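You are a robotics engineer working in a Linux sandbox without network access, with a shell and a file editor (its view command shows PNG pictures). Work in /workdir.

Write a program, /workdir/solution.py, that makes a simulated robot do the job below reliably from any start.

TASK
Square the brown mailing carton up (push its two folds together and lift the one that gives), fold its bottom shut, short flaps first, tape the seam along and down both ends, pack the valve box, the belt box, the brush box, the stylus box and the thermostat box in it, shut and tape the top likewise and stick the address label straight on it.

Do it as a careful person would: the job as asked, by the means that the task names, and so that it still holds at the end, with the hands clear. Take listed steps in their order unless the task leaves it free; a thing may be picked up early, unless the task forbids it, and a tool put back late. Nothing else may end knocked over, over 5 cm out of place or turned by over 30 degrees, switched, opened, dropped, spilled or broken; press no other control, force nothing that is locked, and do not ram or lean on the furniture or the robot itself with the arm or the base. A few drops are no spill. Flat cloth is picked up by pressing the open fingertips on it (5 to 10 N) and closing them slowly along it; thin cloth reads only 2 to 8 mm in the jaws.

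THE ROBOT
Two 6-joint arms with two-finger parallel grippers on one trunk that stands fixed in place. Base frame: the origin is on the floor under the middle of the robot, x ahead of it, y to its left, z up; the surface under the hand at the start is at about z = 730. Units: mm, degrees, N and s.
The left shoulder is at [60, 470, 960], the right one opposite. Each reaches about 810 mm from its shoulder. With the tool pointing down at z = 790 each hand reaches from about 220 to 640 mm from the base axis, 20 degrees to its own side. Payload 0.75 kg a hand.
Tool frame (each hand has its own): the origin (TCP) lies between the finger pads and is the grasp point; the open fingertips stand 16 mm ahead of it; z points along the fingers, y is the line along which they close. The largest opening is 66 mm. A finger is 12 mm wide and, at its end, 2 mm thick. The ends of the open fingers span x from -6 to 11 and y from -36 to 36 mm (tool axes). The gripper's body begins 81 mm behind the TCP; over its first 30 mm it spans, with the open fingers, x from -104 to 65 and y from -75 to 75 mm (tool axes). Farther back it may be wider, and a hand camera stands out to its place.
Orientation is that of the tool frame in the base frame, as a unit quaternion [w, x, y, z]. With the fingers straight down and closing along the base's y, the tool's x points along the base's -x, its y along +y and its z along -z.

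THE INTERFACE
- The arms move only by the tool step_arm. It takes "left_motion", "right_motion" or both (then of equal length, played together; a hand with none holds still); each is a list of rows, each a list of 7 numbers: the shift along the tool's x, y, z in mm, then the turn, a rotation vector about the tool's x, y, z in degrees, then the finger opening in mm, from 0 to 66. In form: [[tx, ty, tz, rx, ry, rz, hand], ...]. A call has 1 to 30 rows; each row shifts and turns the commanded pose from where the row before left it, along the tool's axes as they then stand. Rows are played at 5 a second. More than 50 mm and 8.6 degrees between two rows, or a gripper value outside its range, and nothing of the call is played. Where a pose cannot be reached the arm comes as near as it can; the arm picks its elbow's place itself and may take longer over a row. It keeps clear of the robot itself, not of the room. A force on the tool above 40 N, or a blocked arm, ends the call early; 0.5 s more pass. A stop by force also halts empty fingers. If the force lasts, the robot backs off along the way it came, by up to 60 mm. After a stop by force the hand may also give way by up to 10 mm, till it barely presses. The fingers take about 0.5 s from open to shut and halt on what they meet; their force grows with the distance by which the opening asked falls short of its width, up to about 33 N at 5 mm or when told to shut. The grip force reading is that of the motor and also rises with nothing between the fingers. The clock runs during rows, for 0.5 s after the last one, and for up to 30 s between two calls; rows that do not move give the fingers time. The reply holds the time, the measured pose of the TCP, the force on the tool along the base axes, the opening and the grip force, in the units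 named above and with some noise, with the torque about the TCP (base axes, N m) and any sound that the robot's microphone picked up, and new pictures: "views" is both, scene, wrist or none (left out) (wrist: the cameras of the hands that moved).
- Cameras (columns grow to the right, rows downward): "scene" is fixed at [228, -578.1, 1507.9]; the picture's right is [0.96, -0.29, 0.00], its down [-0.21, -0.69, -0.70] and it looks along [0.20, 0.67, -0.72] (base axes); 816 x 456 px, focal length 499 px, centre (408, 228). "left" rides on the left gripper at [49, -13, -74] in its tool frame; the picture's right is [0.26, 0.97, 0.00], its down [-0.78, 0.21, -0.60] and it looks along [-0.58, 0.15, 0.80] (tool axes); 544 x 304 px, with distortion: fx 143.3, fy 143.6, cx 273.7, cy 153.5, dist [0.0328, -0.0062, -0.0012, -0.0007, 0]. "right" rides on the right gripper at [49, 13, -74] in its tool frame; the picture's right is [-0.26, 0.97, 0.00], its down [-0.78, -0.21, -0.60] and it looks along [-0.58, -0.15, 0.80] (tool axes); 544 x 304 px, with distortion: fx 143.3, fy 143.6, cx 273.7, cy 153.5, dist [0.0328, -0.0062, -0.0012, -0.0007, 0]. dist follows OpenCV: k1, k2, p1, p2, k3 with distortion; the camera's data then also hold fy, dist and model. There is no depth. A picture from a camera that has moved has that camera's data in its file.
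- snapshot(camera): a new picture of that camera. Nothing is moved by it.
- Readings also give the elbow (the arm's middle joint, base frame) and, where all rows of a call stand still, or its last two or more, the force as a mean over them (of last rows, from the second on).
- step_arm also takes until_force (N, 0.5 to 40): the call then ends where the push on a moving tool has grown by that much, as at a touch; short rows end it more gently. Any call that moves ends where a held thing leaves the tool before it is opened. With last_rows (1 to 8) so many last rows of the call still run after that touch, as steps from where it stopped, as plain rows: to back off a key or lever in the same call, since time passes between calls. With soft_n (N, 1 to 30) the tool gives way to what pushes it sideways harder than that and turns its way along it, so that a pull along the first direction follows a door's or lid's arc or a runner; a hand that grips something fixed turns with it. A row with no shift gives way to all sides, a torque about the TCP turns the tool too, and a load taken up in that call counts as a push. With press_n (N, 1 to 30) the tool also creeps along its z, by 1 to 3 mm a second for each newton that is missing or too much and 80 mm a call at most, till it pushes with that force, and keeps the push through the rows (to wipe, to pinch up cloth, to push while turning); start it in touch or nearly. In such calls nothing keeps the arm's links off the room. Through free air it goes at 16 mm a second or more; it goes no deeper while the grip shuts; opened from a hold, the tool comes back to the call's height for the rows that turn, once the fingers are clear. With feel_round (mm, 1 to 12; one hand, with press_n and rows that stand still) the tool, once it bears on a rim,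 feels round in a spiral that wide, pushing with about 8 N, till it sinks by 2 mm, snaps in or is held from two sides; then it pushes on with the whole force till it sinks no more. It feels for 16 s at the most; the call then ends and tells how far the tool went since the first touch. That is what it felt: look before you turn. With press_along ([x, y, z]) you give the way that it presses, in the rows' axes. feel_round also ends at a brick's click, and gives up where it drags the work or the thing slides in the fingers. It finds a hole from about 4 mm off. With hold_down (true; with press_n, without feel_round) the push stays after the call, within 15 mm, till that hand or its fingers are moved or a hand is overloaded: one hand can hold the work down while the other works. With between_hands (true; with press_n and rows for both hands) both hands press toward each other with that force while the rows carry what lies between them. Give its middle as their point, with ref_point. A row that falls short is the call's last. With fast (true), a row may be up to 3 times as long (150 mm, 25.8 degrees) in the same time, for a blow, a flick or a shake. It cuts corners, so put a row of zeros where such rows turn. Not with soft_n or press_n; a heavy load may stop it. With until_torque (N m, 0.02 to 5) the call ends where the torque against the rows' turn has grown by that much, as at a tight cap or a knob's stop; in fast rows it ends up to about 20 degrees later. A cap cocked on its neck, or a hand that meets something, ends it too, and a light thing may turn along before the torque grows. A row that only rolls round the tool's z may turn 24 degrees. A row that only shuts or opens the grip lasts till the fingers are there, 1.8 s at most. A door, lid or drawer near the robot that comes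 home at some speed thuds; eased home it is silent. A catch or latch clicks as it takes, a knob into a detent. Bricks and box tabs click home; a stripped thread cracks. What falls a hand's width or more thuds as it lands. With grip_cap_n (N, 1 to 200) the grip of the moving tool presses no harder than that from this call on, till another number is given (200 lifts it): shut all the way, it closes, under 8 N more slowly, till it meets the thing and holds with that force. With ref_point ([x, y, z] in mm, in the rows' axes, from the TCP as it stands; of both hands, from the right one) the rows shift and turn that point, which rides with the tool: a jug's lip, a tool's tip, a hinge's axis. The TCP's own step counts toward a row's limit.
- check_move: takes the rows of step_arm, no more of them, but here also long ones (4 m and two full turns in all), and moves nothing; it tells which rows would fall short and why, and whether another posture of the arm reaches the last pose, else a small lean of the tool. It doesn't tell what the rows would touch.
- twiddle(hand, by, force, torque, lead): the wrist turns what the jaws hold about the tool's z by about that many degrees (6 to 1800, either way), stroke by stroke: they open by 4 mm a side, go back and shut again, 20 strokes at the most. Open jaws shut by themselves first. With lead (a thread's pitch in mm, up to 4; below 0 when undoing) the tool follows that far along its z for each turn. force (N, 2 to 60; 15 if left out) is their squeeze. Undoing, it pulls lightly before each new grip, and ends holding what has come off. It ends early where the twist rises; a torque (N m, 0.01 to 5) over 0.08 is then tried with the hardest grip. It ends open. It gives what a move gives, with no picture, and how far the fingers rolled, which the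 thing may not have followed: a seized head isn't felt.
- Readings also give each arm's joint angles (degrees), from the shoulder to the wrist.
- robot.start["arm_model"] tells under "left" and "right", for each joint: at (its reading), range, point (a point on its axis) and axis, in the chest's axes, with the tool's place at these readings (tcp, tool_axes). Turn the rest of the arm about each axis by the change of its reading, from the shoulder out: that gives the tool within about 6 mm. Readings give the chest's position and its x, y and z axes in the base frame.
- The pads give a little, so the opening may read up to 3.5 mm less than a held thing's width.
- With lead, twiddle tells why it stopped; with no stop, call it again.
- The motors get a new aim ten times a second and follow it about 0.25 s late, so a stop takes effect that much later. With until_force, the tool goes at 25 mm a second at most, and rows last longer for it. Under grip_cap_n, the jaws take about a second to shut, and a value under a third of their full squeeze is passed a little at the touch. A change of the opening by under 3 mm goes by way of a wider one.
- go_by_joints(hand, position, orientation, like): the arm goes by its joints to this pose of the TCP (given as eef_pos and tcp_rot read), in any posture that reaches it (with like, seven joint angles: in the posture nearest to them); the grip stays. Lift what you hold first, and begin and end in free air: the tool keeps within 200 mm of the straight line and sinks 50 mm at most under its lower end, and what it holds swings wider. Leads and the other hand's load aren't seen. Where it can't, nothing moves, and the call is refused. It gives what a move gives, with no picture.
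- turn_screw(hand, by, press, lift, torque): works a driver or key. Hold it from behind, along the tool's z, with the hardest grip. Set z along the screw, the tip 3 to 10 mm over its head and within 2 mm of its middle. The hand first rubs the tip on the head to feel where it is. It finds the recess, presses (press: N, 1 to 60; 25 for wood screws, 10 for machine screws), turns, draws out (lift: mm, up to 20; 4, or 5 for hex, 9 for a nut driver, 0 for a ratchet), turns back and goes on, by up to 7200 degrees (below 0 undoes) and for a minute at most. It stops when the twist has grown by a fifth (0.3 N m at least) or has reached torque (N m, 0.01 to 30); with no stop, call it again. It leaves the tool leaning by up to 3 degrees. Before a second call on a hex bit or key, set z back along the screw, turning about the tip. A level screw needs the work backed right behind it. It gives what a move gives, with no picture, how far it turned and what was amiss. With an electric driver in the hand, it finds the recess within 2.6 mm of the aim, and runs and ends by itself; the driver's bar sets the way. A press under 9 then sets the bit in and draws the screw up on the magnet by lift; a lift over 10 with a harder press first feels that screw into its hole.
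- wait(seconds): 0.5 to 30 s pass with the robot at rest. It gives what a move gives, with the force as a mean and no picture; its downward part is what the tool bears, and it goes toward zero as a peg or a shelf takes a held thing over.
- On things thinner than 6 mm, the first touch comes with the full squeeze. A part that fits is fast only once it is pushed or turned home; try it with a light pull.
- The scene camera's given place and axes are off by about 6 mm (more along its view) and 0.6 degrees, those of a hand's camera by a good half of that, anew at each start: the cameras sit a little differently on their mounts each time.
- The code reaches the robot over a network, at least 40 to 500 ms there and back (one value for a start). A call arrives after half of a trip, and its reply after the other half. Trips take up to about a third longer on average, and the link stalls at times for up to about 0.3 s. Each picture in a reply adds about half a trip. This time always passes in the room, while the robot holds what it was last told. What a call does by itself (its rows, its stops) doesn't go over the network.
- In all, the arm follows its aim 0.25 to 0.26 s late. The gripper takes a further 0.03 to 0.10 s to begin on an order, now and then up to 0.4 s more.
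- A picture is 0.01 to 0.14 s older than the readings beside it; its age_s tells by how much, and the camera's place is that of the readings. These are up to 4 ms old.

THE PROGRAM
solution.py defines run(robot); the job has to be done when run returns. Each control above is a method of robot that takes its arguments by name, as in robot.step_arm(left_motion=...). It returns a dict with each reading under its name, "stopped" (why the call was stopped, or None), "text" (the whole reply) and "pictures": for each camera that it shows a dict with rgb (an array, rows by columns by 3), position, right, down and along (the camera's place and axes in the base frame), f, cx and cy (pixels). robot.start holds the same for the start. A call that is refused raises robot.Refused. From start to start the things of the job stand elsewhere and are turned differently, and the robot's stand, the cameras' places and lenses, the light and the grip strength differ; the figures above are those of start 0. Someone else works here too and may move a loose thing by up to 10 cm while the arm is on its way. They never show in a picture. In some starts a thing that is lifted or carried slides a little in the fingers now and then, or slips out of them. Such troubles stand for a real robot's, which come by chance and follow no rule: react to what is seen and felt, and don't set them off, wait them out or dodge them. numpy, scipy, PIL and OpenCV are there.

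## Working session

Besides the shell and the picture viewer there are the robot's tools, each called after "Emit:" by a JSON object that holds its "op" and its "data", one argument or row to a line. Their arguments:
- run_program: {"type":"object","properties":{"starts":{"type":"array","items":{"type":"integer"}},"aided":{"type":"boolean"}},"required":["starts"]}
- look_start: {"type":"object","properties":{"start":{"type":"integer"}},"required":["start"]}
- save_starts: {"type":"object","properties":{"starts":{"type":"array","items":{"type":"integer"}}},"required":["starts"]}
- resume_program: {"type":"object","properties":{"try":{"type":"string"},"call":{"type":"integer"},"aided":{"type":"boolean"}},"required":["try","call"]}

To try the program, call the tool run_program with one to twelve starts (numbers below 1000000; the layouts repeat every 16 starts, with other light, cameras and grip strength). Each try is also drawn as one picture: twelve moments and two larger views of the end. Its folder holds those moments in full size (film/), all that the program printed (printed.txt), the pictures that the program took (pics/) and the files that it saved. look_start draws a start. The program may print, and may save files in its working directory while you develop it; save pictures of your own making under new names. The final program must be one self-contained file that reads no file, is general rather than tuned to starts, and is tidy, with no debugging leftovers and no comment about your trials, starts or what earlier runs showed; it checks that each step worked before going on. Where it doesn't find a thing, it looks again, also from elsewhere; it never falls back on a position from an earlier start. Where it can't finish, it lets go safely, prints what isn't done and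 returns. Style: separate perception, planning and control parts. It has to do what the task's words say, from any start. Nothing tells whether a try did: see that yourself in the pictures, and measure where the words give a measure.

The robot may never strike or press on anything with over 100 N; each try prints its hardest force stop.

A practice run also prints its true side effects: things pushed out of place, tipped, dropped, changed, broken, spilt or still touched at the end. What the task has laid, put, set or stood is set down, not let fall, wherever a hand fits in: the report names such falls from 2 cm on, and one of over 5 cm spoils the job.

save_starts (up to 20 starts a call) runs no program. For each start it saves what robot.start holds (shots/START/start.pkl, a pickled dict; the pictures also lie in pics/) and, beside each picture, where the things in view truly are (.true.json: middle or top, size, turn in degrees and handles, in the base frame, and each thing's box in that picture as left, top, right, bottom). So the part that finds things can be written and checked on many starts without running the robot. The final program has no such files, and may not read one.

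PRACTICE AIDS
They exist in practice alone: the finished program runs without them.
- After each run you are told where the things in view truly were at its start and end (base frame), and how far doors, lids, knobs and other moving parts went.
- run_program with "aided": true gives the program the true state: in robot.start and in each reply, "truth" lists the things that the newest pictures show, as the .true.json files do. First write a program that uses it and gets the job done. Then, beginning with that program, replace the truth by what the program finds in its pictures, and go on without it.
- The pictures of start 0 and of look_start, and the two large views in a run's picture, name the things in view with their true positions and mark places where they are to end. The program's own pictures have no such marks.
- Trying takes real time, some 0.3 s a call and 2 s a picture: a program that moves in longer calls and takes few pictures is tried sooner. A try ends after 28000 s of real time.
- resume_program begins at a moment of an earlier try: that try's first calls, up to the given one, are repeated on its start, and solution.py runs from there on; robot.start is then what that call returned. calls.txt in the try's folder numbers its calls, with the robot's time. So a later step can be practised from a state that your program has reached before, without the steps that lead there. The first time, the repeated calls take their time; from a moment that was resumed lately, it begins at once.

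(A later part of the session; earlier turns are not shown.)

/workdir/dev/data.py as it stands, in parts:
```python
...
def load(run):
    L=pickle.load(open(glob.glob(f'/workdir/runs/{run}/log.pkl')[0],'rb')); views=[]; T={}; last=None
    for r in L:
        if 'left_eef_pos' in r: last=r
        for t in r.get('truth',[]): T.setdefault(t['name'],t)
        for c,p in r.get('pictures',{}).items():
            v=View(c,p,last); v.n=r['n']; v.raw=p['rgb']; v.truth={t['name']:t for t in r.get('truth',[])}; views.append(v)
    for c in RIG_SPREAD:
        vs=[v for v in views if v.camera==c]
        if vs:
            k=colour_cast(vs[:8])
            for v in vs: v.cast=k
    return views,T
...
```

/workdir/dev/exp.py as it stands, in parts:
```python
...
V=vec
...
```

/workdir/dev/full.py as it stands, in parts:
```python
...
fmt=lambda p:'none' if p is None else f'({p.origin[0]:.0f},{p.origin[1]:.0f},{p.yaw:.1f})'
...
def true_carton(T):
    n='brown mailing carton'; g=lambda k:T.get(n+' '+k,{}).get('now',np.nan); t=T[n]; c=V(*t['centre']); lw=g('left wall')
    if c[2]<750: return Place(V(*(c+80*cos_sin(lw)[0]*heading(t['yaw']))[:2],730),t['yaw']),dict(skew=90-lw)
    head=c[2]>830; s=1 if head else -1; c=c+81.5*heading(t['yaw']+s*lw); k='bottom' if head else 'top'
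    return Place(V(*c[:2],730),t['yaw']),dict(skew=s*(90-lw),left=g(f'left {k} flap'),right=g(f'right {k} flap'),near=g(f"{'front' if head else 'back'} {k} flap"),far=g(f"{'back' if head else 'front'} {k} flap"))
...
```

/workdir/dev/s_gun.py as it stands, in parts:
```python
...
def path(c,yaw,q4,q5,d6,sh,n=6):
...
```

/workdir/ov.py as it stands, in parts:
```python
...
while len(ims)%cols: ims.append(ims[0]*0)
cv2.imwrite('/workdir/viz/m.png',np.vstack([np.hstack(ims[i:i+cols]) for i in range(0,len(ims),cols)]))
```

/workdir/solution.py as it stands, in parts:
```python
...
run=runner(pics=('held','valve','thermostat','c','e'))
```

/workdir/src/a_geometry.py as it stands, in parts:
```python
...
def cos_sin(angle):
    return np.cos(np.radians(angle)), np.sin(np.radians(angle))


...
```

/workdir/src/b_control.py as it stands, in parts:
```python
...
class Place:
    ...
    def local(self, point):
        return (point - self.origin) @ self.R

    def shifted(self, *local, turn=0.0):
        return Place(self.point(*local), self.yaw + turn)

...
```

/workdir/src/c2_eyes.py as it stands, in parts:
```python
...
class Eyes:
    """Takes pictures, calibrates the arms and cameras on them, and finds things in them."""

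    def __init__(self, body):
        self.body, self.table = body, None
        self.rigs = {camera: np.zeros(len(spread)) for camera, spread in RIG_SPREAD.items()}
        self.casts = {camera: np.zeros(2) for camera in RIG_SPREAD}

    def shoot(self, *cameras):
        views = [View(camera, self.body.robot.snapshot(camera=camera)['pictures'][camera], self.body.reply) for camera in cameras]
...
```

View /workdir/runs/061_start0/film.png

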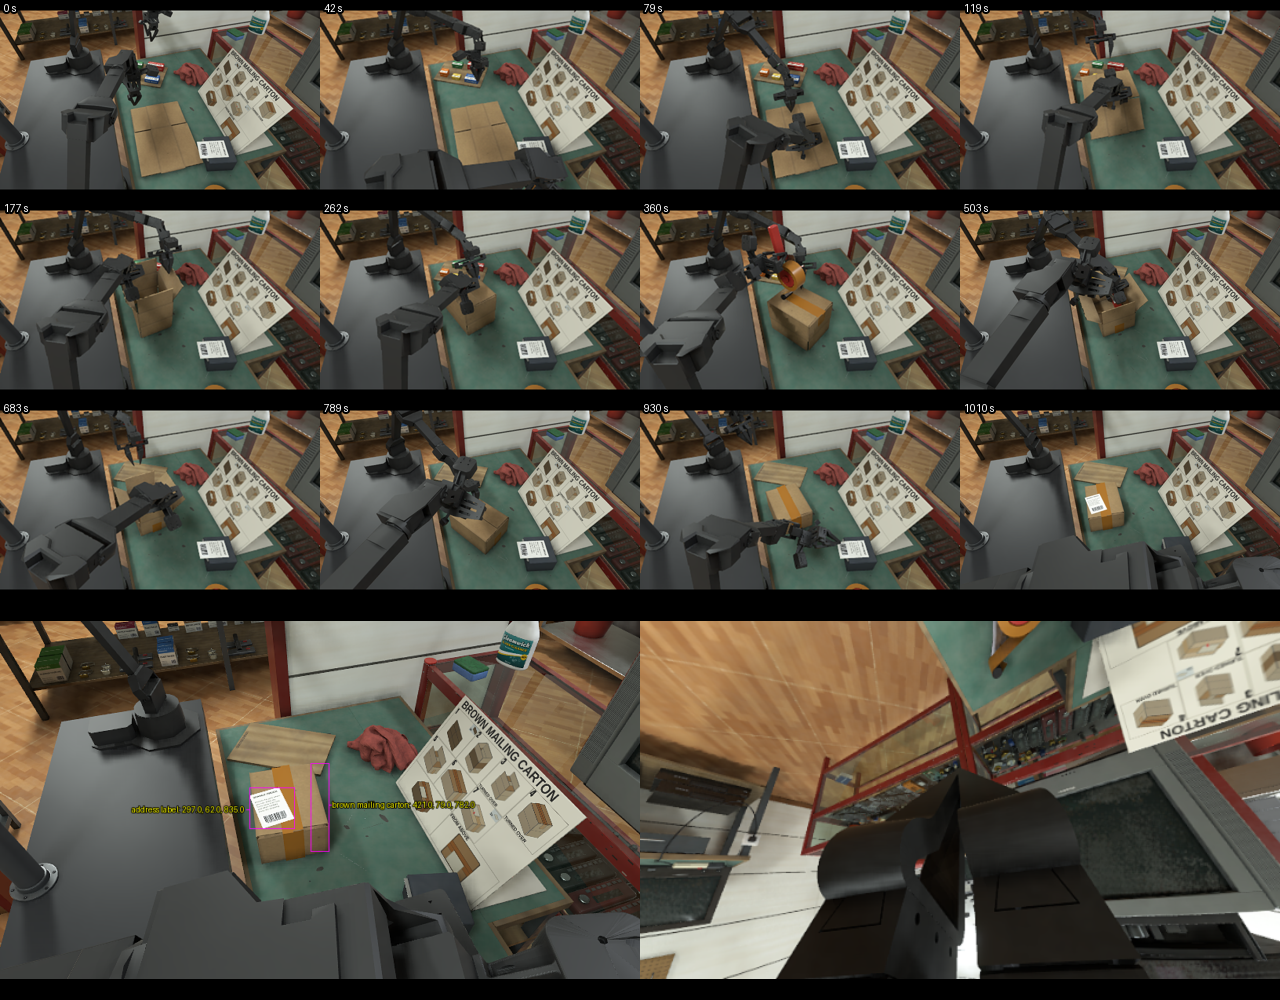

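```bash
cd /workdir; grep -v -e '-- \(touch\|lift\|up\|bent\)' runs/061_start0/dev.txt | cut -c1-200
```

```text
STEP 0 find the things call 0 t=0
STEP 1 square the carton up call 35 t=62
  39 see FLAT (389,-75,-93.7) 0.98 237 guess (389,-75,-93.6) true (389,-75,-94.0)
  43 see FLAT (389,-74,-94.0) 0.97 109 guess (389,-75,-93.7) true (389,-75,-94.0)
  52 see FLAT (365,-72,-93.2) 0.99 237 guess (359,-75,-91.8) true (363,-72,-93.0)
  58 see FLAT (364,-73,-93.7) 0.99 143 guess (365,-72,-93.2) true (363,-72,-93.0)
  72 carton (379,44,-94.0) -3 0.89 188 guess (371,38,-93.2) true (378,42,-94.0) -1
STEP 2 stand it on its top flaps call 72 t=130
  85 carton (363,56,-83.7) -1 -8 0 0.92 206 guess (360,55,-82.2) true (364,57,-84.0) -2 0 -0 0 0
STEP 3 spread the long bottom flaps call 85 t=161
  91 -- flared l dp [-7. -8.  4.] F [-10.   2.   4.] 0.1 r dp [12.  0.  9.] F [8. 7. 4.] 0.1
  97 carton (361,55,-89.4) -5 -23 -23 0.86 219 guess (363,56,-83.7) true (364,53,-89.0) -7 0 -0 -25 -31
STEP 4 fold the short bottom flaps call 97 t=184
  101 -- short l dp [ 4.  7. -1.] F [ 1. -6.  7.] 29.8 r dp [4. 2. 9.] F [ 2.  8. 11.] 29.7
  107 carton (363,58,-91.2) 0 -27 -8 0.86 238 guess (361,55,-89.4) true (362,57,-90.0) -0 95 86 -25 -31
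STEP 5 fold the long bottom flaps call 107 t=215
  121 carton (363,58,-80.1) 3 -30 -4 0.82 234 guess (360,55,-82.2) true (361,57,-80.0) 2 95 86 -25 -31
  124 -- long l dp [20. 10. 10.] F [ 8. -2. 13.] 0.0 r dp [-9.  1.  5.] F [ 1.  1. 15.] 0.0
  131 carton (359,63,-70.6) 1 25 51 0.75 244 guess (363,58,-80.1) true (359,63,-71.0) 1 95 88 53 53
STEP 6 tape the bottom call 131 t=272
  144 carton (386,-41,-55.6) 1 55 51 0.87 253 guess (385,-38,-56.2) true (388,-38,-55.0) 2 95 89 53 52
  148 -- held bB=90 fB=90 lB=95 rB=90 lT=0 bW=92 lW=88 rW=88 l dp [1. 2. 0.] F [ 3. -6. 15.] 65.2 r dp [-0. -2. -2.] F [2. 3. 4.] 0.0
  151 see GUN (438,-429,-13.7) 0.83 76 guess (441,-430,-13.7) true (439,-430,-14.0)
  156 see GUN (438,-429,-13.9) 0.88 75 guess (438,-429,-13.7) true (439,-430,-14.0)
  168 -- (126, -50, -8, -5.5) 102 0 -46 [0. 0. 0.] 23.7 rip [ 4.1 -5.  -5.4]
  169 -- (126, -25, -8, -5.5) 100 -2 -24 [ 0. -0.  0.] 23.7 rip [  2.8  -4.7 -11.8]
  170 -- (126, -6, -8, -5.5) 100 -0 -5 [0.  1.1 0. ] 23.7 rip [  3.5  -4.8 -10.6]
  171 -- (126, 22, -8, -1) 115 3 21 [0.  1.1 0. ] 21.6 None [  1.5  -0.5 -10.4]
  172 -- (100, 20, -8, -1) 90 1 22 [ 0.  -0.7  0. ] 21.6 None [ 7.3  4.6 -4.1]
  173 -- (60, 12, -6, -1, 9.0) 60 -1 15 [ 0. -1.  0.] 21.6 rip, rip [-1.5 -4.9  6.9]
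  174 -- (20, 12, -5, -1, 9.0) 19 -2 15 [ 0.  -0.5  0. ] 21.6 rip, rip [-0.8 -4.3  7.1]
  177 -- (-30, 12, 0, -0.5, 9.0) -30 -2 16 [0.  0.6 0. ] 21.6 rip [ 0.  -5.9  7. ]
  178 -- (-65, 12, 17, 0, 8.0) -65 -1 17 [0.  1.9 0. ] 21.6 rip [-1.  -6.9  6. ]
  179 -- (-95, 12, 35, 0, 7.0) -98 -1 14 [0.  2.3 0. ] 22.0 rip [ 0.  -7.7  5.4]
  180 -- (-128, -10, 53, 0, 2.5) -132 -0 -7 [0.  3.1 0. ] 21.7 rip [  0.2 -14.   -3.4]
  181 -- (-126, -10, 53, 5, 2.5) -114 5 -0 [0.  3.1 0. ] 23.3 rip [-1.9 11.9 -4.7]
  182 -- (-126, -32, 53, 5, 3) -112 2 -24 [ 0.  -0.2  0. ] 23.1 rip [-3.3  6.1 -1.2]
  183 -- (-126, -52, 53, 5, 3) -111 -0 -45 [ 0.  -1.6  0. ] 23.5 None [-2.4  6.5 -0.8]
  184 -- (-126, -52, 53, 5, 3) -110 -0 -52 [ 0.  -1.4 -7. ] 23.5 None [-3.3  4.9 -0.2]
  185 -- (-126, -60, 32, 4, 3) -125 -3 -54 [ 0.  -1.2 -7. ] 23.5 None [-4.4 16.2 -2.5]
  186 -- (-126, -62, 22, 3, 3) -134 -1 -51 [ 0.   0.3 -7. ] 23.5 None [-4.1 14.2  2. ]
tape whole True
  200 carton (390,-37,-54.1) 2 180 90 0.87 262 guess (386,-41,-55.6) true (388,-36,-54.0) 2 94 90 90 90
STEP 7 turn the carton over call 204 t=414
  220 carton (368,54,-85.1) -2 0 0 0.94 212 guess (360,55,-82.2) true (368,55,-85.0) -2 -0 -0 1 -0
STEP 8 spread the long top flaps call 220 t=454
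  226 -- flared l dp [-4. -6. 10.] F [-8.  2.  6.] 0.0 r dp [ 1.  4. 10.] F [2. 0. 6.] 0.1
  232 carton (370,54,-84.7) -1 -49 -56 0.91 234 guess (368,54,-85.1) true (370,54,-86.0) -2 -0 -0 -48 -50
STEP 9 pack the valve box call 232 t=479
  235 see valve (498,416,-31.9) 0.89 66 guess (497,417,-31.4) true (498,416,-32.0)
  239 see valve (496,417,-31.5) 0.98 52 guess (498,416,-31.9) true (498,416,-32.0)
  249 -- valve bB=90 fB=90 lB=91 rB=90 fT=-50 lT=0 bW=92 lW=88 rW=88 l dp [1. 1. 3.] F [-0. -0.  2.] 36.7 r dp [ 0. -1.  6.] F [1. 2. 0.] 0.1
STEP 10 pack the belt box call 252 t=508
  255 see belt (445,312,-31.3) 0.68 45 guess (444,312,-31.5) true (445,312,-32.0)
  259 see belt (444,312,-31.4) 0.96 54 guess (445,312,-31.3) true (445,312,-32.0)
  268 -- belt l dp [1. 1. 3.] F [ 2. -0.  2.] 52.2 r dp [ 0. -1.  7.] F [ 0. -0.  0.] 0.1
STEP 11 pack the brush box call 271 t=538
  274 see brush (389,478,-31.8) 0.93 50 guess (389,478,-31.5) true (391,477,-32.0)
  279 see brush (389,477,-31.6) 1.00 42 guess (389,478,-31.8) true (391,477,-32.0)
  287 -- brush l dp [-0.  0. -1.] F [ 1. -1.  2.] 40.1 r dp [ 0. -2.  8.] F [1. 0. 0.] 0.1
STEP 12 pack the stylus box call 290 t=568
  293 see stylus (352,362,-31.3) 0.83 35 guess (355,360,-30.7) true (358,361,-32.0)
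  298 see stylus (356,360,-31.1) 1.00 34 guess (352,362,-31.3) true (358,361,-32.0)
  305 -- stylus l dp [-0.  1.  2.] F [ 1. -0.  3.] 34.1 r dp [ 0. -2.  8.] F [-0.  0. -1.] 0.1
STEP 13 pack the thermostat box call 308 t=598
  311 see thermostat (289,419,-31.1) 0.71 34 guess (291,417,-31.1) true (294,418,-32.0)
  315 see thermostat (282,412,232.9) 0.00 0 guess (289,419,238.9) true (366,391,-36.0)
Trouble with "pack the thermostat box": it has been moved
  326 see thermostat (361,392,-35.2) 0.85 41 guess (289,419,-31.1) true (366,391,-36.0)
  330 see thermostat (364,390,234.2) 0.77 37 guess (361,392,234.8) true (366,391,-36.0)
  339 -- thermostat bB=90 fB=90 lB=90 rB=90 bT=-48 lT=0 rT=0 bW=92 lW=88 rW=88 l dp [ 1. -0.  2.] F [ 1. -0.  1.] 45.0 r dp [-0.  0.  0.] F [ 0.  1. -0.] 0.1
STEP 14 look call 342 t=650
  346 carton (373,55,-84.4) 1 -52 -37 0.82 198 guess (370,54,-84.7) true (371,53,-85.0) -2 -0 -0 -48 -50
STEP 15 fold the short top flaps call 346 t=654
  360 carton (361,64,-83.9) 0 -52 -33 0.84 193 guess (363,64,-82.2) true (360,64,-85.0) -2 -0 -0 -48 -50
  365 -- short l dp [ 5. -2.  4.] F [-2. -1.  5.] 29.6 r dp [ 4. -1.  7.] F [ 1.  7. 10.] 29.8
  371 carton (361,63,-84.4) -2 -52 -41 0.80 208 guess (361,64,-83.9) true (360,65,-85.0) -2 79 87 -48 -50
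STEP 16 fold the long top flaps call 371 t=709
  376 -- long l dp [-1. -2.  4.] F [-3.  0. 26.] 0.2 r dp [-8.  5.  5.] F [-5. -4. 14.] 0.0
  380 -- long l dp [8. 1. 9.] F [-1.  1. 20.] 0.2 r dp [-8.  4.  5.] F [-1. -4. 15.] 0.0
  387 carton (361,65,-84.3) -1 51 55 0.86 289 guess (361,63,-84.4) true (361,64,-84.0) -2 89 89 53 53
STEP 17 tape the top call 387 t=758
  400 carton (381,-45,-58.6) -3 55 51 0.92 289 guess (385,-38,-56.2) true (381,-43,-59.0) -2 89 89 53 53
  405 -- held rB=90 bT=90 fT=90 lT=90 rT=90 bW=92 lW=88 rW=88 l dp [-3.  2. -0.] F [ 2. -5. 15.] 65.2 r dp [1. 0. 0.] F [3. 0. 1.] 0.1
  408 see GUN (443,-428,-12.9) 0.80 74 guess (438,-429,-13.7) true (445,-429,-13.0)
  411 see GUN (443,-428,-13.3) 0.84 72 guess (443,-428,-12.9) true (445,-429,-13.0)
  422 -- (126, -50, -8, -5.5) 102 -7 -51 [0. 0. 0.] 23.3 rip [ 6.  -2.2 -8.3]
  423 -- (126, -25, -8, -5.5) 101 -3 -28 [0.  4.2 0. ] 23.3 snap, rip [  3.   -6.4 -10.7]
  424 -- (126, -6, -8, -5.5) 100 -2 -8 [0.  6.2 0. ] 23.5 rip [  2.8  -5.9 -10.8]
  425 -- (126, 22, -8, -1) 116 4 18 [0.  7.6 0. ] 21.5 None [ -0.4  -1.6 -10.5]
  426 -- (100, 20, -8, -1) 89 3 21 [0.  5.2 0. ] 21.5 None [-2.  -2.1 -4.6]
  427 -- (60, 12, -6, -1, 9.0) 59 2 15 [0.  3.3 0. ] 21.5 rip, rip [ 0.  -4.  10.4]
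  428 -- (20, 12, -5, -1, 9.0) 18 2 15 [0.  2.3 0. ] 21.5 rip [ 0.2 -5.5 10.1]
  431 -- (-30, 12, 0, -0.5, 9.0) -31 -1 15 [0.  1.1 0. ] 21.5 rip [-0.9 -3.9 11.2]
  432 -- (-65, 12, 17, 0, 8.0) -66 3 16 [0.  1.9 0. ] 21.5 rip [ 0.2 -6.7 10.9]
  433 -- (-95, 12, 35, 0, 7.0) -96 -2 13 [0.  0.3 0. ] 22.3 rip [ 0.2 -8.9  8.1]
  434 -- (-128, -10, 53, 0, 2.5) -133 3 -9 [0.  1.3 0. ] 21.6 rip [  0.  -13.5  -1.2]
  435 -- (-126, -10, 53, 5, 2.5) -115 3 -12 [ 0.  -0.6  0. ] 23.0 rip [-2.9 16.2 -8. ]
  436 -- (-126, -32, 53, 5, 3) -113 -0 -30 [ 0.  -2.2  0. ] 23.2 rip, snap, rip [-3.   1.3 -0.5]
  437 -- (-126, -52, 53, 5, 3) -112 -0 -52 [ 0.  -2.2  0. ] 23.2 rip [-2.8 -7.2 -0.2]
  438 -- (-126, -60, 32, 4, 3) -124 -1 -52 [ 0.  -2.1  0. ] 23.4 None [-4.1 14.8 -3.9]
  439 -- (-126, -62, 22, 3, 3) -133 -0 -49 [ 0.  -1.2  0. ] 23.4 None [-3.6 12.3  0.5]
tape whole False
  453 carton (382,-45,-58.3) -3 142 90 0.95 291 guess (381,-45,-58.6) true (380,-43,-59.0) -2 90 90 90 90
STEP 18 stick the label on call 457 t=899
  469 carton (357,60,-84.6) -2 68 82 0.82 213 guess (363,64,-82.2) true (358,60,-85.0) -2 90 90 90 90
  472 see LABEL (545,-254,-13.8) 0.97 62 guess (545,-254,-13.9) true (545,-254,-104.0)
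  478 see LABEL (543,-252,-13.8) 0.92 36 guess (545,-254,-13.8) true (545,-254,-104.0)
  487 -- a l dp [-2. -2.  6.] F [ 0. -0.  0.] 0.1 r dp [1. 0. 0.] F [-5. -5.  0.] 0.1
  488 -- b l dp [-2. -2.  6.] F [ 0. -0.  0.] 0.1 r dp [0. 2. 2.] F [2. 2. 3.] 0.1
  490 -- c bT=90 fT=90 lT=90 rT=90 bW=92 lW=88 rW=88 l dp [-2. -2.  6.] F [ 1. -0. -0.] 0.1 r dp [0. 3. 6.] F [-2. -3.  6.] 0.1
  494 -- d l dp [-2.  4.  3.] F [-4.  9. 22.] 0.1 r dp [0. 3. 6.] F [-1. -2.  7.] 0.1
  497 -- e bT=90 fT=90 lT=90 rT=90 bW=92 lW=88 rW=88 l dp [-2.  4.  3.] F [-4.  7. 21.] 0.1 r dp [-1.  1. -1.] F [ 4.  5. -4.] 6.2
  502 carton (345,84,-94.7) 0 79 79 0.82 236 guess (357,60,-84.6) true (346,84,-95.0) -2 90 90 90 90
  514 carton (339,85,-95.6) -1 79 86 0.87 244 guess (345,84,-94.7) true (340,85,-96.0) -2 90 90 90 90
STEP 19 clear the hands call 514 t=1006
DONE 515 1009.9
```

```bash
cd /workdir; cat > dev/calls.py <<'E'
"""calls.py RUNGLOB from to [thing]: per-call truth"""
import sys; sys.path.insert(0,'/workdir/dev')
from full import *
L=pickle.load(open(glob.glob(f'/workdir/runs/{sys.argv[1]}/log.pkl')[0],'rb')); T={}
a,b=map(int,sys.argv[2:4]); extra=sys.argv[4:]
for r in L:
    now={t['name']:t for t in r.get('truth',[])}; T.update(now)
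    if a<=r['n']<=b and r.get('call') not in('snapshot','wait'):
        kw=r.get('kw',{}); o=[r['n'],''.join(k[0] for k in kw if k.endswith('motion'))+str(max([len(v) for k,v in kw.items() if k.endswith('motion')]+[0]))]
        try:
            p,f=true_carton({**T}); o+=[fmt(p)+('' if 'brown mailing carton' in now else '?'),'z%.0f'%T['brown mailing carton']['centre'][2],*[f'{v:.0f}' for v in f.values()]]
        except Exception as e: pass
        for h in SIDE:
            if h+'_motion' in kw: o+=[h[0],V(*r[h+'_eef_pos']).round().astype(int),V(*r[h+'_force']).round().astype(int),r[h+'_grip_width']]
        for e in extra:
            o+=[(t['centre'],t['yaw']) for n,t in now.items() if e in n]
        print(*o,r.get('heard',''),r.get('stopped') or '')
E
python3 dev/calls.py 061_start0 478 514 label; python3 dev/calls.py 061_start0 184 196;  python3 dev/calls.py 061_start0 436 446; for s in 7 9; do grep -A12 "STEP 5" runs/061_start$s/dev.txt | cut -c1-160; done
```

```text
479 r7 (358,60,-85.0)? z782 -2 90 90 90 90 r [ 489 -246  818] [-5 -4  4] 0.0 ([546.0, -254.0, 812.0], -104.0) ([570.0, -261.0, 767.0], -104.0)  
480 r14 (358,60,-85.0)? z782 -2 90 90 90 90 r [ 501 -250  867] [ 0 -2 -5] 0.0 ([551.0, -256.0, 840.0], -104.0) ([570.0, -261.0, 767.0], -104.0)  
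481 r7 (358,60,-85.0)? z782 -2 90 90 90 90 r [ 492 -248  941] [ 0  1 -4] 0.0 ([543.0, -256.0, 915.0], -104.0) ([570.0, -261.0, 767.0], -104.0)  
482 r30 (358,60,-85.0)? z782 -2 90 90 90 90 r [304 -46 960] [ 0 -1 -4] 0.0 ([294.0, -14.0, 905.0], 58.0) ([570.0, -261.0, 767.0], -104.0)  
483 r8 (358,60,-85.0)? z782 -2 90 90 90 90 r [ 311   10 1069] [ 1  0 -4] 0.1 ([295.0, 66.0, 1038.0], 7.0)  
484 r3 (358,60,-85.0)? z782 -2 90 90 90 90 r [320  20 959] [-5 -4  0] 0.1 ([300.0, 68.0, 919.0], 6.0) ([570.0, -261.0, 767.0], -104.0)  
485 r3 (358,60,-85.0)? z782 -2 90 90 90 90 r [320  20 927] [1 0 3] 0.1 ([300.0, 70.0, 888.0], 7.0) ([570.0, -261.0, 767.0], -104.0)  
486 r1 (358,60,-85.0)? z782 -2 90 90 90 90 r [324  18 920] [-6 -5  0] 0.1 ([304.0, 67.0, 881.0], 6.0) ([570.0, -261.0, 767.0], -104.0)  
487 r1 (358,60,-85.0)? z782 -2 90 90 90 90 r [324  20 922] [-5 -5  0] 0.1 ([304.0, 69.0, 883.0], 7.0) ([570.0, -261.0, 767.0], -104.0)  
488 r6 (358,60,-85.0)? z782 -2 90 90 90 90 r [324  21 905] [2 2 3] 0.1 ([303.0, 72.0, 868.0], 7.0) ([570.0, -261.0, 767.0], -104.0)  
489 r18 (358,60,-85.0)? z782 -2 90 90 90 90 r [326   0 855] [-2 -3  6] 0.1 ([304.0, 60.0, 844.0], 7.0) ([570.0, -261.0, 767.0], -104.0)  
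491 l7 (358,60,-85.0)? z782 -2 90 90 90 90 l [ 146  374 1234] [-1 -1  4] 0.1 ([304.0, 60.0, 844.0], 7.0) ([570.0, -261.0, 767.0], -104.0)  
492 l9 (358,60,-85.0)? z782 -2 90 90 90 90 l [ 251  152 1234] [-3  2 -3] 0.1 ([304.0, 60.0, 844.0], 7.0) ([570.0, -261.0, 767.0], -104.0)  
493 l9 (358,60,-85.0)? z782 -2 90 90 90 90 l [311  87 903] [-4  3  1] 0.1 ([304.0, 60.0, 843.0], 7.0) ([570.0, -261.0, 767.0], -104.0)  
494 l8 (358,60,-85.0)? z782 -2 90 90 90 90 l [308  92 847] [-4  9 22] 0.1 ([304.0, 61.0, 843.0], 7.0) ([570.0, -261.0, 767.0], -104.0)  
495 r4 (358,60,-85.0)? z782 -2 90 90 90 90 r [326  -2 851] [0 2 0] 6.2 ([304.0, 59.0, 840.0], 7.0) ([570.0, -261.0, 767.0], -104.0)  
496 r18 (358,60,-85.0)? z782 -2 90 90 90 90 r [329 -55 882] [ 4  5 -4] 6.2 ([304.0, 58.0, 836.0], 7.0) ([570.0, -261.0, 767.0], -104.0)  
498 lr2 (346,84,-95.0) z782 -2 90 90 90 90 l [309  88 891] [ 0  1 -4] 0.1 r [330 -70 923] [ 5  5 -4] 6.2 ([304.0, 59.0, 835.0], 7.0) ([570.0, -261.0, 767.0], -104.0)  
499 lr11 (346,84,-95.0) z782 -2 90 90 90 90 l [ 242  253 1060] [ 3 -1  2] 0.1 r [ 270 -149 1061] [ 1  0 -3] 0.0 ([304.0, 59.0, 835.0], 7.0) ([570.0, -261.0, 767.0], -104.0)  
503 lr10 (346,84,-95.0) z782 -2 90 90 90 90 l [304 160 907] [-4  2  1] 0.1 r [299  15 919] [-5 -5  1] 0.0 ([304.0, 59.0, 835.0], 7.0) ([570.0, -261.0, 767.0], -104.0)  
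504 lr3 (346,84,-95.0) z782 -2 90 90 90 90 l [300 126 858] [-4  3  2] 0.1 r [304  48 870] [-5 -5  2] 0.0 ([304.0, 59.0, 835.0], 7.0) ([570.0, -261.0, 767.0], -104.0)  
505 lr1 (346,84,-95.0) z782 -2 90 90 90 90 l [303 126 857] [-4  2  1] 0.1 r [304  49 870] [1 0 2] 0.0 ([304.0, 59.0, 835.0], 7.0) ([570.0, -261.0, 767.0], -104.0)  
506 r1 (346,84,-95.0) z782 -2 90 90 90 90 r [304  47 866] [2 2 2] 0.0 ([304.0, 59.0, 835.0], 7.0) ([570.0, -261.0, 767.0], -104.0)  
507 lr8 (344,84,-95.0) z782 -2 90 90 90 90 l [305 150 851] [ 2 -2 -4] 0.1 r [302  22 856] [ 4  6 -4] 0.0 ([301.0, 59.0, 835.0], 7.0) ([570.0, -261.0, 767.0], -104.0)  
508 lr12 (341,85,-96.0) z782 -2 90 90 90 90 l [278 155 849] [ 1 -1 -3] 0.1 r [277  24 857] [ 3  6 -5] 0.0 ([298.0, 61.0, 835.0], 6.0) ([570.0, -261.0, 767.0], -104.0)  
509 lr15 (340,85,-96.0) z782 -2 90 90 90 90 l [330 150 851] [ 2 -2 -4] 0.1 r [328  20 858] [ 3  5 -4] 0.0 ([297.0, 62.0, 835.0], 6.0) ([570.0, -261.0, 767.0], -104.0)  
510 lr3 (340,85,-96.0) z782 -2 90 90 90 90 l [308 170 918] [ 4 -3 -2] 0.1 r [300   2 925] [ 5  5 -2] 0.0 ([297.0, 62.0, 835.0], 6.0) ([570.0, -261.0, 767.0], -104.0)  
511 lr10 (340,85,-96.0) z782 -2 90 90 90 90 l [ 239  273 1063] [ 2 -2  2] 0.1 r [ 255 -130 1060] [4 5 1] 0.0 ([297.0, 62.0, 835.0], 6.0)  
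184 r2 (389,-35,-54.0) z861 2 94 90 90 90 r [263 162 994] [-3  5  0] 23.5  
185 r6 (390,-36,-54.0) z861 2 94 90 90 90 r [ 274  125 1028] [-4 16 -2] 23.5  
186 r3 (390,-36,-54.0) z861 2 94 90 90 90 r [ 286  104 1044] [-4 14  2] 23.5  
187 r13 (390,-36,-54.0) z861 2 94 90 90 90 r [ 358   19 1174] [ 3 10 -4] 22.4 snap 
188 l6 (388,-36,-54.0) z861 2 94 90 90 90 l [ 415   27 1022] [ 0 -1 -3] 0.0  
189 l13 (388,-36,-54.0) z861 2 94 90 90 90 l [ 358  365 1188] [ 4 -2  3] 0.0  
190 r17 (388,-36,-54.0) z861 2 94 90 90 90 r [ 476 -474 1382] [6 1 0] 21.7  
191 r15 (388,-36,-54.0) z861 2 94 90 90 90 r [ 485 -477 1343] [ 6 -1  0] 21.7  
192 r14 (388,-36,-54.0) z861 2 94 90 90 90 r [ 449 -430 1030] [-8  3 -5] 21.7  
193 r9 (388,-36,-54.0) z861 2 94 90 90 90 r [ 483 -444  917] [-7  3  1] 21.7  
194 r15 (388,-36,-54.0) z861 2 94 90 90 90 r [ 390 -434  754] [1 1 6] 21.7  
195 r3 (388,-36,-54.0) z861 2 94 90 90 90 r [ 388 -435  751] [1 1 2] 44.8  
196 r6 (388,-36,-54.0) z861 2 94 90 90 90 r [ 390 -434  860] [-1  0 -5] 44.8  
436 r4 (380,-43,-59.0) z782 -2 90 90 90 90 r [267 165 937] [-3  1  0] 23.2 rip, snap, rip 
437 r4 (380,-43,-59.0) z782 -2 90 90 90 90 r [268 165 916] [-3 -7  0] 23.2 rip 
438 r6 (380,-43,-59.0) z782 -2 90 90 90 90 r [281 125 953] [-4 15 -4] 23.4  
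439 r3 (380,-43,-59.0) z782 -2 90 90 90 90 r [292 103 969] [-4 12  0] 23.4  
440 r13 (380,-43,-59.0) z782 -2 90 90 90 90 r [ 353   15 1090] [ 3 10 -6] 22.2 snap 
441 l6 (380,-43,-59.0) z782 -2 90 90 90 90 l [413  25 941] [ 1  0 -3] 0.0  
442 l15 (380,-43,-59.0) z782 -2 90 90 90 90 l [ 356  367 1185] [ 3 -2  3] 0.0  
443 r17 (380,-43,-59.0) z782 -2 90 90 90 90 r [ 470 -470 1378] [6 1 0] 21.8  
444 r15 (380,-43,-59.0) z782 -2 90 90 90 90 r [ 479 -473 1338] [ 6  0 -1] 21.8  
445 r14 (380,-43,-59.0) z782 -2 90 90 90 90 r [ 450 -425 1030] [-7  3 -6] 21.8  
446 r9 (380,-43,-59.0) z782 -2 90 90 90 90 r [ 484 -438  920] [-8  4 -3] 21.8  
STEP 5 fold the long bottom flaps call 107 t=229
  120 carton NOT FOUND true (388,52,-75.0) 2 95 88 -20 -33
  124 carton (387,49,-75.3) 4 -19 -34 0.97 143 guess (387,47,-79.0) true (388,52,-75.0) 2 95 88 -20 -33
  127 -- long l dp [29. 15. 17.] F [ 9.  2. 18.] 0.0 r dp [-11.   3.   5.] F [-2. -3. 17.] 0.0
  134 carton (375,41,-64.7) -1 58 32 0.84 197 guess (387,49,-75.3) true (374,42,-64.0) -2 95 89 53 30
STEP 6 tape the bottom call 134 t=292
  147 carton (414,-44,-56.6) 1 58 28 0.91 228 guess (412,-43,-57.0) true (414,-39,-55.0) 1 95 88 53 29
  151 -- held bB=58 fB=53 lB=94 rB=88 fT=-2 lT=0 bW=90 lW=90 l dp [-7. -3. -1.] F [-0. -1. 16.] 65.7 r dp [ 1. -2. -0.] F [4. 1. 2.] 0.0
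  154 see GUN (508,-365,8.7) 0.81 79 guess (510,-364,8.8) true (515,-360,10.0)
  159 see GUN (506,-366,8.6) 0.87 79 guess (508,-365,8.7) true (515,-360,10.0)
  170 -- (126, -50, -8, -5.5) 101 -2 -47 [0. 0. 0.] 23.7 None [10.4 -2.7 -7.1]
  171 -- (126, -25, -8, -5.5) 99 -2 -28 [0.  1.1 0. ] 23.8 None [  1.9  -4.7 -11.2]
  172 -- (126, -6, -8, -5.5) 98 1 -8 [0.  2.6 0. ] 23.9 None [  2.7  -5.3 -11.3]
STEP 5 fold the long bottom flaps call 108 t=200
  111 -- long l dp [18. 10.  9.] F [ 8. -1. 15.] 0.2 r dp [-23.  12.  17.] F [-5. -3. 22.] 0.2
  118 carton (372,45,-81.0) 0 17 51 0.91 266 guess (348,34,-88.1) true (372,48,-80.0) -0 94 87 11 53
STEP 6 tape the bottom call 118 t=230
  131 carton (380,-30,-56.3) -1 14 66 0.83 248 guess (380,-30,-54.8) true (381,-25,-53.0) 1 94 88 11 52
  135 -- held bB=90 fB=11 lB=94 rB=90 lT=0 bW=91 lW=89 rW=89 l dp [-2.  0. -1.] F [ 0. -4. 16.] 65.7 r dp [ 1.  2. -2.] F [4. 4. 2.] 0.0
  138 see GUN (403,-416,8.3) 0.72 70 guess (408,-415,9.0) true (415,-410,10.0)
  141 see GUN (405,-416,8.0) 0.90 71 guess (403,-416,8.3) true (415,-410,10.0)
  154 -- (126, -50, -8, -5.5) 103 -4 -47 [0. 0. 0.] 23.9 None [ 8.1 -0.7 -8. ]
  155 -- (126, -25, -8, -5.5) 100 -2 -24 [0.  2.2 0. ] 23.9 None [  3.5  -3.3 -11. ]
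  156 -- (126, -6, -8, -5.5) 99 0 -4 [0.  3.4 0. ] 23.9 None [  3.4  -2.6 -10.3]
  157 -- (126, 22, -8, -1) 120 2 20 [0.  3.1 0. ] 21.5 None [ 0.4 -0.3 -9.4]
  158 -- (100, 20, -8, -1) 93 3 24 [0.  1.8 0. ] 21.5 None [ 0.7 -0.9 -5.1]
```

```bash
cd /workdir; cat > dev/pics.py <<'E'
"""pics.py scale cols RUN:n[,n..] ... : raw pictures from logs; n may carry a crop x0,y0,x1,y1 after @"""
import sys,glob,pickle,cv2,numpy as np
s=float(sys.argv[1]); cols=int(sys.argv[2]); ims=[]
for a in sys.argv[3:]:
    a,*crop=a.split('@'); run,ns=a.split(':'); L={r['n']:r for r in pickle.load(open(glob.glob(f'/workdir/runs/{run}/log.pkl')[0],'rb'))}
    for n in map(int,ns.split(',')):
        for c,p in L[n].get('pictures',{}).items():
            i=p['rgb'][...,::-1]
            if crop: x0,y0,x1,y1=map(int,crop[0].split(',')); i=i[y0:y1,x0:x1]
            i=cv2.resize(i,None,fx=s,fy=s,interpolation=cv2.INTER_CUBIC if s>1 else cv2.INTER_AREA); cv2.putText(i,f'{run[-7:]} {n} {c}',(2,12),0,.45,(0,255,255),1); ims.append(i)
h=max(i.shape[0] for i in ims); w=max(i.shape[1] for i in ims); ims=[np.pad(i,((0,h-i.shape[0]),(0,w-i.shape[1]),(0,0))) for i in ims]
while len(ims)%cols: ims.append(ims[0]*0)
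cv2.imwrite('/workdir/viz/m.png',np.vstack([np.hstack(ims[i:i+cols]) for i in range(0,len(ims),cols)]))
E
python3 dev/pics.py 1.1 2 061_start0:199,200,203,204,456,457,513,514
```

```text
(no output)
```

View /workdir/viz/m.png

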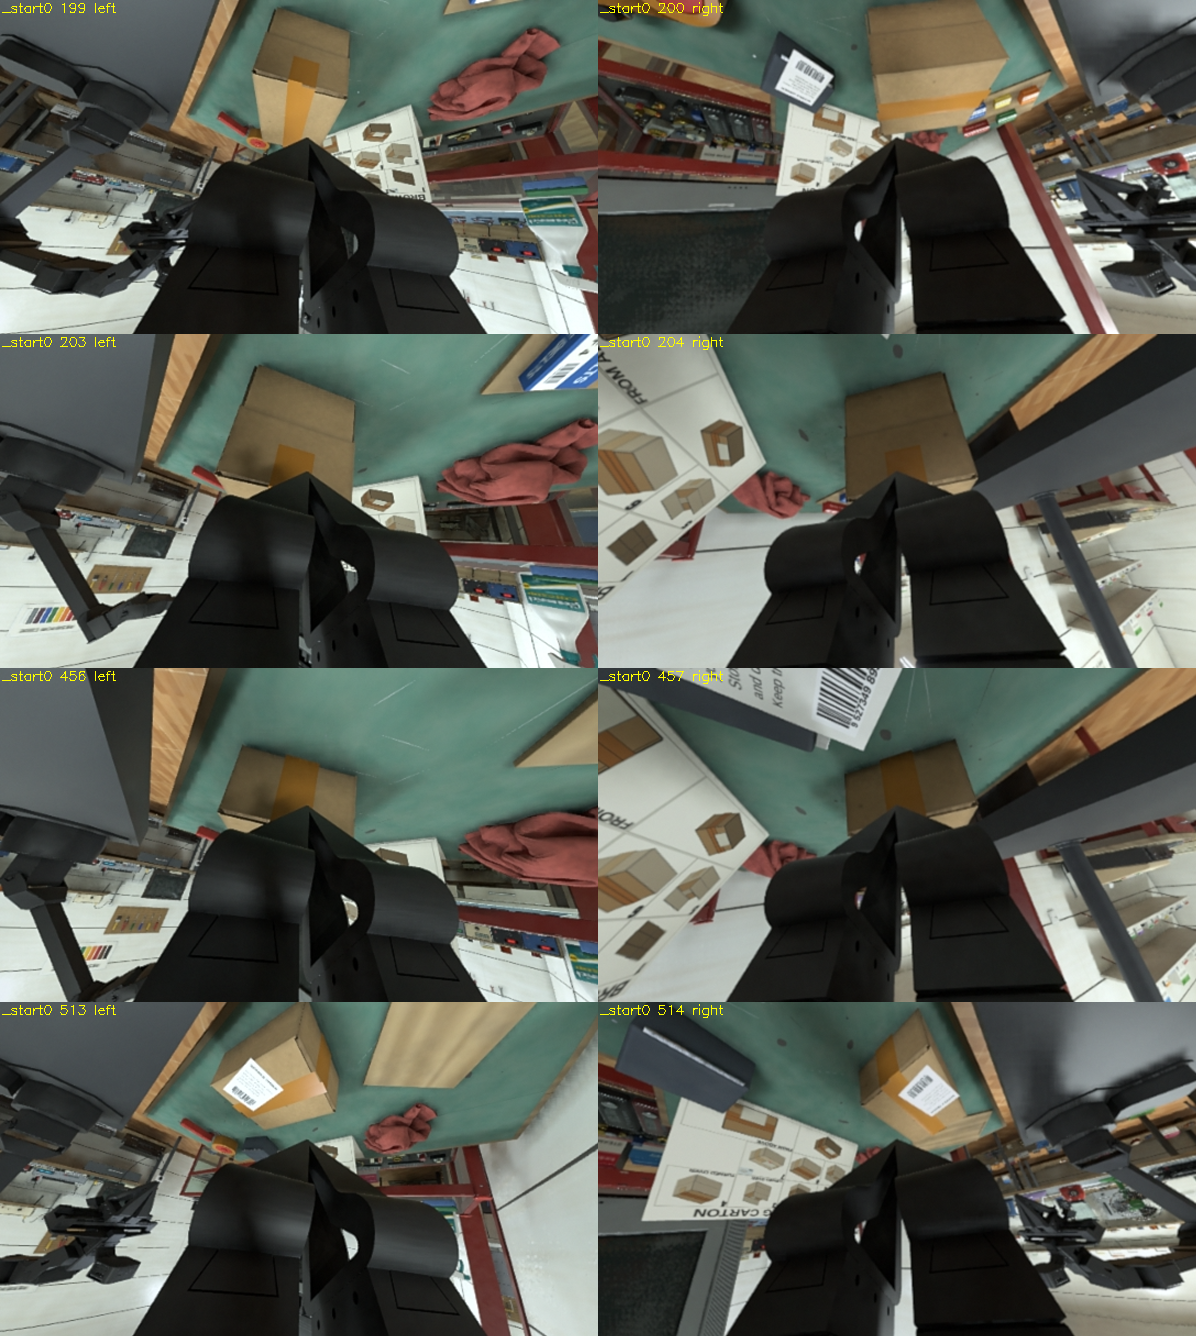

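```bash
cd /workdir; cat > dev/gunlog.py <<'E'
import sys; sys.path.insert(0,'/workdir/dev')
from full import *
def show(run,a=0,b=9999):
    L=pickle.load(open(glob.glob(f'/workdir/runs/{run}/log.pkl')[0],'rb')); T={}
    for r in L:
        now={t['name']:t for t in r.get('truth',[])}; T.update(now)
        if a<=r['n']<=b and r.get('call')=='step_arm' and 'red tape gun' in now and 'brown mailing carton' in T:
            p,f=true_carton(T); rim=p.shifted(0,0,182 if T['brown mailing carton']['centre'][2]>830 else 103)
            t=now['red tape gun']; d=rim.R.T@(V(*t['handles'][0])-V(*t['centre'])); c=rim.local(V(*t['centre']))
            Ln=np.degrees(np.arctan2(-d[0],d[2]))-10.6; co,s=cos_sin(Ln); ro=V(c[0]+141*s-48*co,c[1]-1.5*d[1],c[2]-141*co-48*s)
            if abs(ro[1])<40 and ro[2]<90: print(r['n'],ro.round().astype(int),'lean %.0f side %.0f yaw %.0f'%(Ln,np.degrees(d[1]/np.linalg.norm(d)),t['yaw']-p.yaw),r['right_grip_width'],fmt(p),r.get('heard',''))
if __name__=='__main__': show(sys.argv[1],*map(int,sys.argv[2:]))
E
python3 dev/gunlog.py 061_start0; grep -l snap runs/*/printed.txt
```

```text
163 [172  -3  50] lean -10 side -1 yaw 172 21.7 (388,-37,-55.0) 
164 [146  -8 -21] lean -9 side -2 yaw 171 21.7 (387,-36,-54.0) 
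165 [141  -9 -48] lean -9 side -2 yaw 170 21.7 (387,-36,-54.0) 
166 [149 -11 -52] lean -8 side -0 yaw 172 21.7 (387,-36,-54.0) 
167 [150  -8 -50] lean -8 side -1 yaw 170 21.7 (387,-36,-54.0) 
168 [130  -4 -55] lean -3 side -2 yaw 159 23.7 (387,-36,-54.0) rip
169 [128  -7 -33] lean -4 side -1 yaw 161 23.7 (387,-35,-54.0) rip
170 [129  -5 -14] lean -4 side -1 yaw 165 23.7 (387,-35,-54.0) rip
171 [120   1  17] lean -8 side -3 yaw 160 21.6 (387,-35,-54.0) 
172 [96 -1 17] lean -8 side -3 yaw 160 21.6 (387,-35,-54.0) 
173 [56 -8 14] lean -6 side 0 yaw 180 21.6 (388,-37,-55.0) rip, rip
174 [14 -8 14] lean -6 side 0 yaw 181 21.6 (388,-37,-55.0) rip, rip
175 [14 -8 14] lean -6 side 0 yaw 182 21.6 (388,-37,-55.0) 
176 [16 -9 13] lean -5 side 0 yaw 182 21.6 (389,-36,-55.0) 
177 [-34  -9  14] lean -1 side 1 yaw 198 21.6 (389,-36,-55.0) rip
178 [-64  -8  14] lean 16 side 2 yaw -5 21.6 (389,-36,-55.0) rip
179 [-88  -9  15] lean 35 side 2 yaw -4 22.0 (389,-36,-55.0) rip
180 [-126   -8   -8] lean 53 side 1 yaw -1 21.7 (389,-36,-55.0) rip
181 [-127   -6  -19] lean 48 side 3 yaw -2 23.3 (390,-36,-55.0) rip
182 [-126   -8  -44] lean 47 side 3 yaw -3 23.1 (390,-36,-55.0) rip
183 [-124   -8  -67] lean 46 side 4 yaw -4 23.5 (389,-35,-54.0) 
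184 [-126   -6  -75] lean 46 side 3 yaw -4 23.5 (389,-35,-54.0) 
185 [-148  -11  -69] lean 27 side 1 yaw -1 23.5 (390,-36,-54.0) 
186 [-160  -10  -61] lean 16 side -0 yaw 2 23.5 (390,-36,-54.0) 
187 [-103   14   69] lean -1 side -5 yaw 94 22.4 (390,-36,-54.0) snap
188 [-101   14   68] lean -0 side -4 yaw 95 22.3 (388,-36,-54.0) 
189 [-102   15   68] lean -1 side -5 yaw 94 22.0 (388,-36,-54.0) 
406 [ 494  -25 -147] lean 79 side -47 yaw 46 0.1 (381,-43,-59.0) 
409 [ 494  -25 -147] lean 79 side -47 yaw 46 45.1 (380,-43,-59.0) 
410 [ 494  -25 -147] lean 79 side -47 yaw 46 45.1 (380,-43,-59.0) 
412 [ 494  -25 -147] lean 79 side -47 yaw 46 45.1 (380,-43,-59.0) 
413 [ 494  -26 -147] lean 79 side -48 yaw 46 21.6 (380,-43,-59.0) 
418 [179   7  54] lean -8 side -2 yaw 170 21.6 (380,-43,-59.0) 
419 [153   4 -16] lean -8 side -1 yaw 171 21.6 (380,-43,-59.0) 
420 [151   6 -47] lean -8 side -2 yaw 168 21.6 (380,-43,-59.0) 
421 [147   0 -52] lean -8 side -1 yaw 176 21.6 (380,-43,-59.0) 
422 [128   1 -59] lean -2 side -1 yaw 169 23.3 (380,-43,-59.0) rip
423 [130   4 -38] lean -2 side -1 yaw 176 23.3 (380,-43,-59.0) snap, rip
424 [128   4 -17] lean -2 side -1 yaw 180 23.5 (380,-43,-59.0) rip
425 [119  13  14] lean -8 side -3 yaw 162 21.5 (380,-43,-59.0) 
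426 [93 13 17] lean -8 side -3 yaw 158 21.5 (380,-43,-59.0) 
427 [56  0 13] lean -7 side 0 yaw 182 21.5 (380,-43,-59.0) rip, rip
428 [13 -1 13] lean -7 side 0 yaw 183 21.5 (380,-43,-59.0) rip
429 [14 -2 13] lean -6 side 1 yaw 184 21.5 (380,-43,-59.0) 
430 [12  0 13] lean -7 side 0 yaw 184 21.5 (380,-43,-59.0) 
431 [-33  -5  13] lean -1 side 1 yaw 204 21.5 (380,-43,-59.0) rip
432 [-63  -6  14] lean 16 side 2 yaw -5 21.5 (380,-43,-59.0) rip
433 [-84  -9  15] lean 36 side 2 yaw -3 22.3 (380,-43,-59.0) rip
434 [-127    0  -11] lean 53 side -1 yaw 2 21.6 (380,-43,-59.0) rip
435 [-125    0  -29] lean 48 side 0 yaw 0 23.0 (380,-43,-59.0) rip
436 [-125   -2  -50] lean 47 side 1 yaw -1 23.2 (380,-43,-59.0) rip, snap, rip
437 [-126   -4  -72] lean 47 side 1 yaw -1 23.2 (380,-43,-59.0) rip
438 [-142   -2  -65] lean 27 side -2 yaw 5 23.4 (380,-43,-59.0) 
439 [-155   -1  -59] lean 16 side -3 yaw 9 23.4 (380,-43,-59.0) 
440 [-103   17   63] lean -0 side -6 yaw 95 22.2 (380,-43,-59.0) snap
441 [-104   18   62] lean -1 side -6 yaw 95 22.0 (380,-43,-59.0) 
442 [-103   17   63] lean -1 side -6 yaw 95 22.0 (380,-43,-59.0) 
445 [452 -28  34] lean 38 side -32 yaw 34 21.8 (380,-43,-59.0) 
446 [440 -23 -94] lean 24 side -26 yaw 33 21.8 (380,-43,-59.0) 
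447 [ 490  -20 -152] lean 76 side -48 yaw 46 21.8 (380,-43,-59.0) 
448 [ 495  -22 -147] lean 79 side -48 yaw 46 44.9 (380,-43,-59.0) 
449 [ 495  -22 -147] lean 79 side -48 yaw 46 44.9 (380,-43,-59.0) 
450 [ 495  -22 -147] lean 79 side -48 yaw 46 0.0 (380,-43,-59.0) 
454 [ 495  -22 -147] lean 79 side -48 yaw 46 0.0 (380,-43,-59.0) 
458 [ 495  -22 -147] lean 79 side -48 yaw 46 60.6 (380,-43,-59.0) 
459 [ 495  -22 -147] lean 79 side -48 yaw 46 60.6 (380,-43,-59.0) 
460 [ 495  -22 -147] lean 79 side -48 yaw 46 60.6 (380,-43,-59.0) 
461 [ 496  -12 -147] lean 79 side -48 yaw 47 60.6 (380,-46,-60.0) 
runs/030_start0/printed.txt
runs/032_start0/printed.txt
runs/033_start0/printed.txt
runs/037_start0/printed.txt
runs/040_start0/printed.txt
runs/047_start0/printed.txt
runs/048_start0/printed.txt
runs/050_start0/printed.txt
runs/051_start0/printed.txt
runs/052_start0/printed.txt
```

```bash
cd /workdir; cat > /tmp/a.py <<'E'
import sys; sys.path.insert(0,'/workdir/dev')
from full import *
for d in sorted(glob.glob('/workdir/runs/0[2-5]*_start0')):
    try: L=pickle.load(open(d+'/log.pkl','rb'))
    except Exception: continue
    T={}; out=[]
    for r in L:
        now={t['name']:t for t in r.get('truth',[])}; T.update(now)
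        h=' '.join(l[7:] for l in r.get('text','').split('\n') if l.startswith('heard'))
        if r.get('call')=='step_arm' and 'red tape gun' in T and 'brown mailing carton' in T and ('rip' in h or 'snap' in h):
            try: p,f=true_carton(T)
            except Exception: continue
            head=T['brown mailing carton']['centre'][2]>830; rim=p.shifted(0,0,182 if head else 103)
            t=T['red tape gun']; dd=rim.R.T@(V(*t['handles'][0])-V(*t['centre'])); c=rim.local(V(*t['centre']))
            Ln=np.degrees(np.arctan2(-dd[0],dd[2]))-10.6; co,s=cos_sin(Ln); ro=V(c[0]+141*s-48*co,c[1]-1.5*dd[1],c[2]-141*co-48*s)
            out.append(f"{'' if 'red tape gun' in now else '?'}({ro[0]:.0f},{ro[1]:.0f},{ro[2]:.0f}|{Ln:.0f})"+h.replace('rip','r').replace('snap','S').replace(', ',''))
    if out: print(d[-10:-7],'HEAD' if head else 'FOOT',*out)
E
python3 /tmp/a.py
```

```text
029 HEAD (nan,nan,nan|-24)r (nan,nan,nan|-23)r (nan,nan,nan|17)r
030 HEAD (-34,-9,13|-15)r (-123,-20,-2|-15)rS
031 HEAD (23,-3,14|-3)r
032 HEAD (23,-3,14|-3)r (-77,-6,14|-3)rr (-169,4,-45|1)S
033 HEAD (44,3,15|3)r (47,0,14|-11)Sr (36,-4,13|-36)r (166,-44,62|-10)S
037 HEAD (129,8,-49|-9)r (127,5,-6|-7)r (15,2,11|31)S
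038 HEAD (nan,nan,nan|-13)r (nan,nan,nan|-13)r (nan,nan,nan|-16)r (nan,nan,nan|-8)r (nan,nan,nan|-6)rr (nan,nan,nan|-1)rr (nan,nan,nan|23)r (-151,10,-104|46)S
040 HEAD ?(491,-81,-226|79)r ?(491,-81,-226|79)r ?(490,-82,-226|79)rr ?(490,-82,-226|79)r ?(491,-82,-226|79)r ?(490,-83,-226|79)r ?(490,-83,-226|79)rr (-125,0,-28|57)r (-129,1,-46|32)rS
047 FOOT (128,10,-50|-12)r (123,9,9|-12)rr (11,-2,14|-5)r (-37,-2,14|0)S (-126,-3,-13|49)r (-134,-5,-51|27)S
048 FOOT (129,7,-60|-14)r (130,-2,-10|-13)Sr (129,-14,-18|-1)r (127,-7,-28|19)r (126,17,-4|52)r (14,12,15|59)rr (46,21,14|61)r (563,-81,341|9)S
049 FOOT (128,10,-49|-5)r (126,13,4|-5)r (94,8,17|-8)r (52,2,13|-7)r (10,2,14|-6)r (-36,-1,14|-1)r (-73,2,15|14)r (-105,0,16|33)r (-125,8,-20|49)r (422,-105,368|8)S
050 FOOT (129,9,-49|-5)r (124,13,5|-6)SrSr (95,8,17|-8)r (55,1,13|-6)r (10,-0,14|-6)r (-38,1,14|-2)rr (-76,1,15|13)r (-106,1,15|33)r (413,-118,366|7)S
051 HEAD (128,-0,-54|-3)r (128,-1,-35|-3)r (128,3,-5|-3)r (128,-10,-22|11)r (159,-53,-24|58)S
052 HEAD (130,2,-53|-3)r (129,-1,-35|-3)r (126,0,-15|-4)r (55,1,14|-5)rr (12,2,14|-5)rr (-35,1,13|-0)r (-68,-1,14|16)r (-88,-4,15|37)r (-129,-0,-7|54)r (-124,-4,-18|51)r (-125,-7,-39|50)r (-115,-2,73|-2)S
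```

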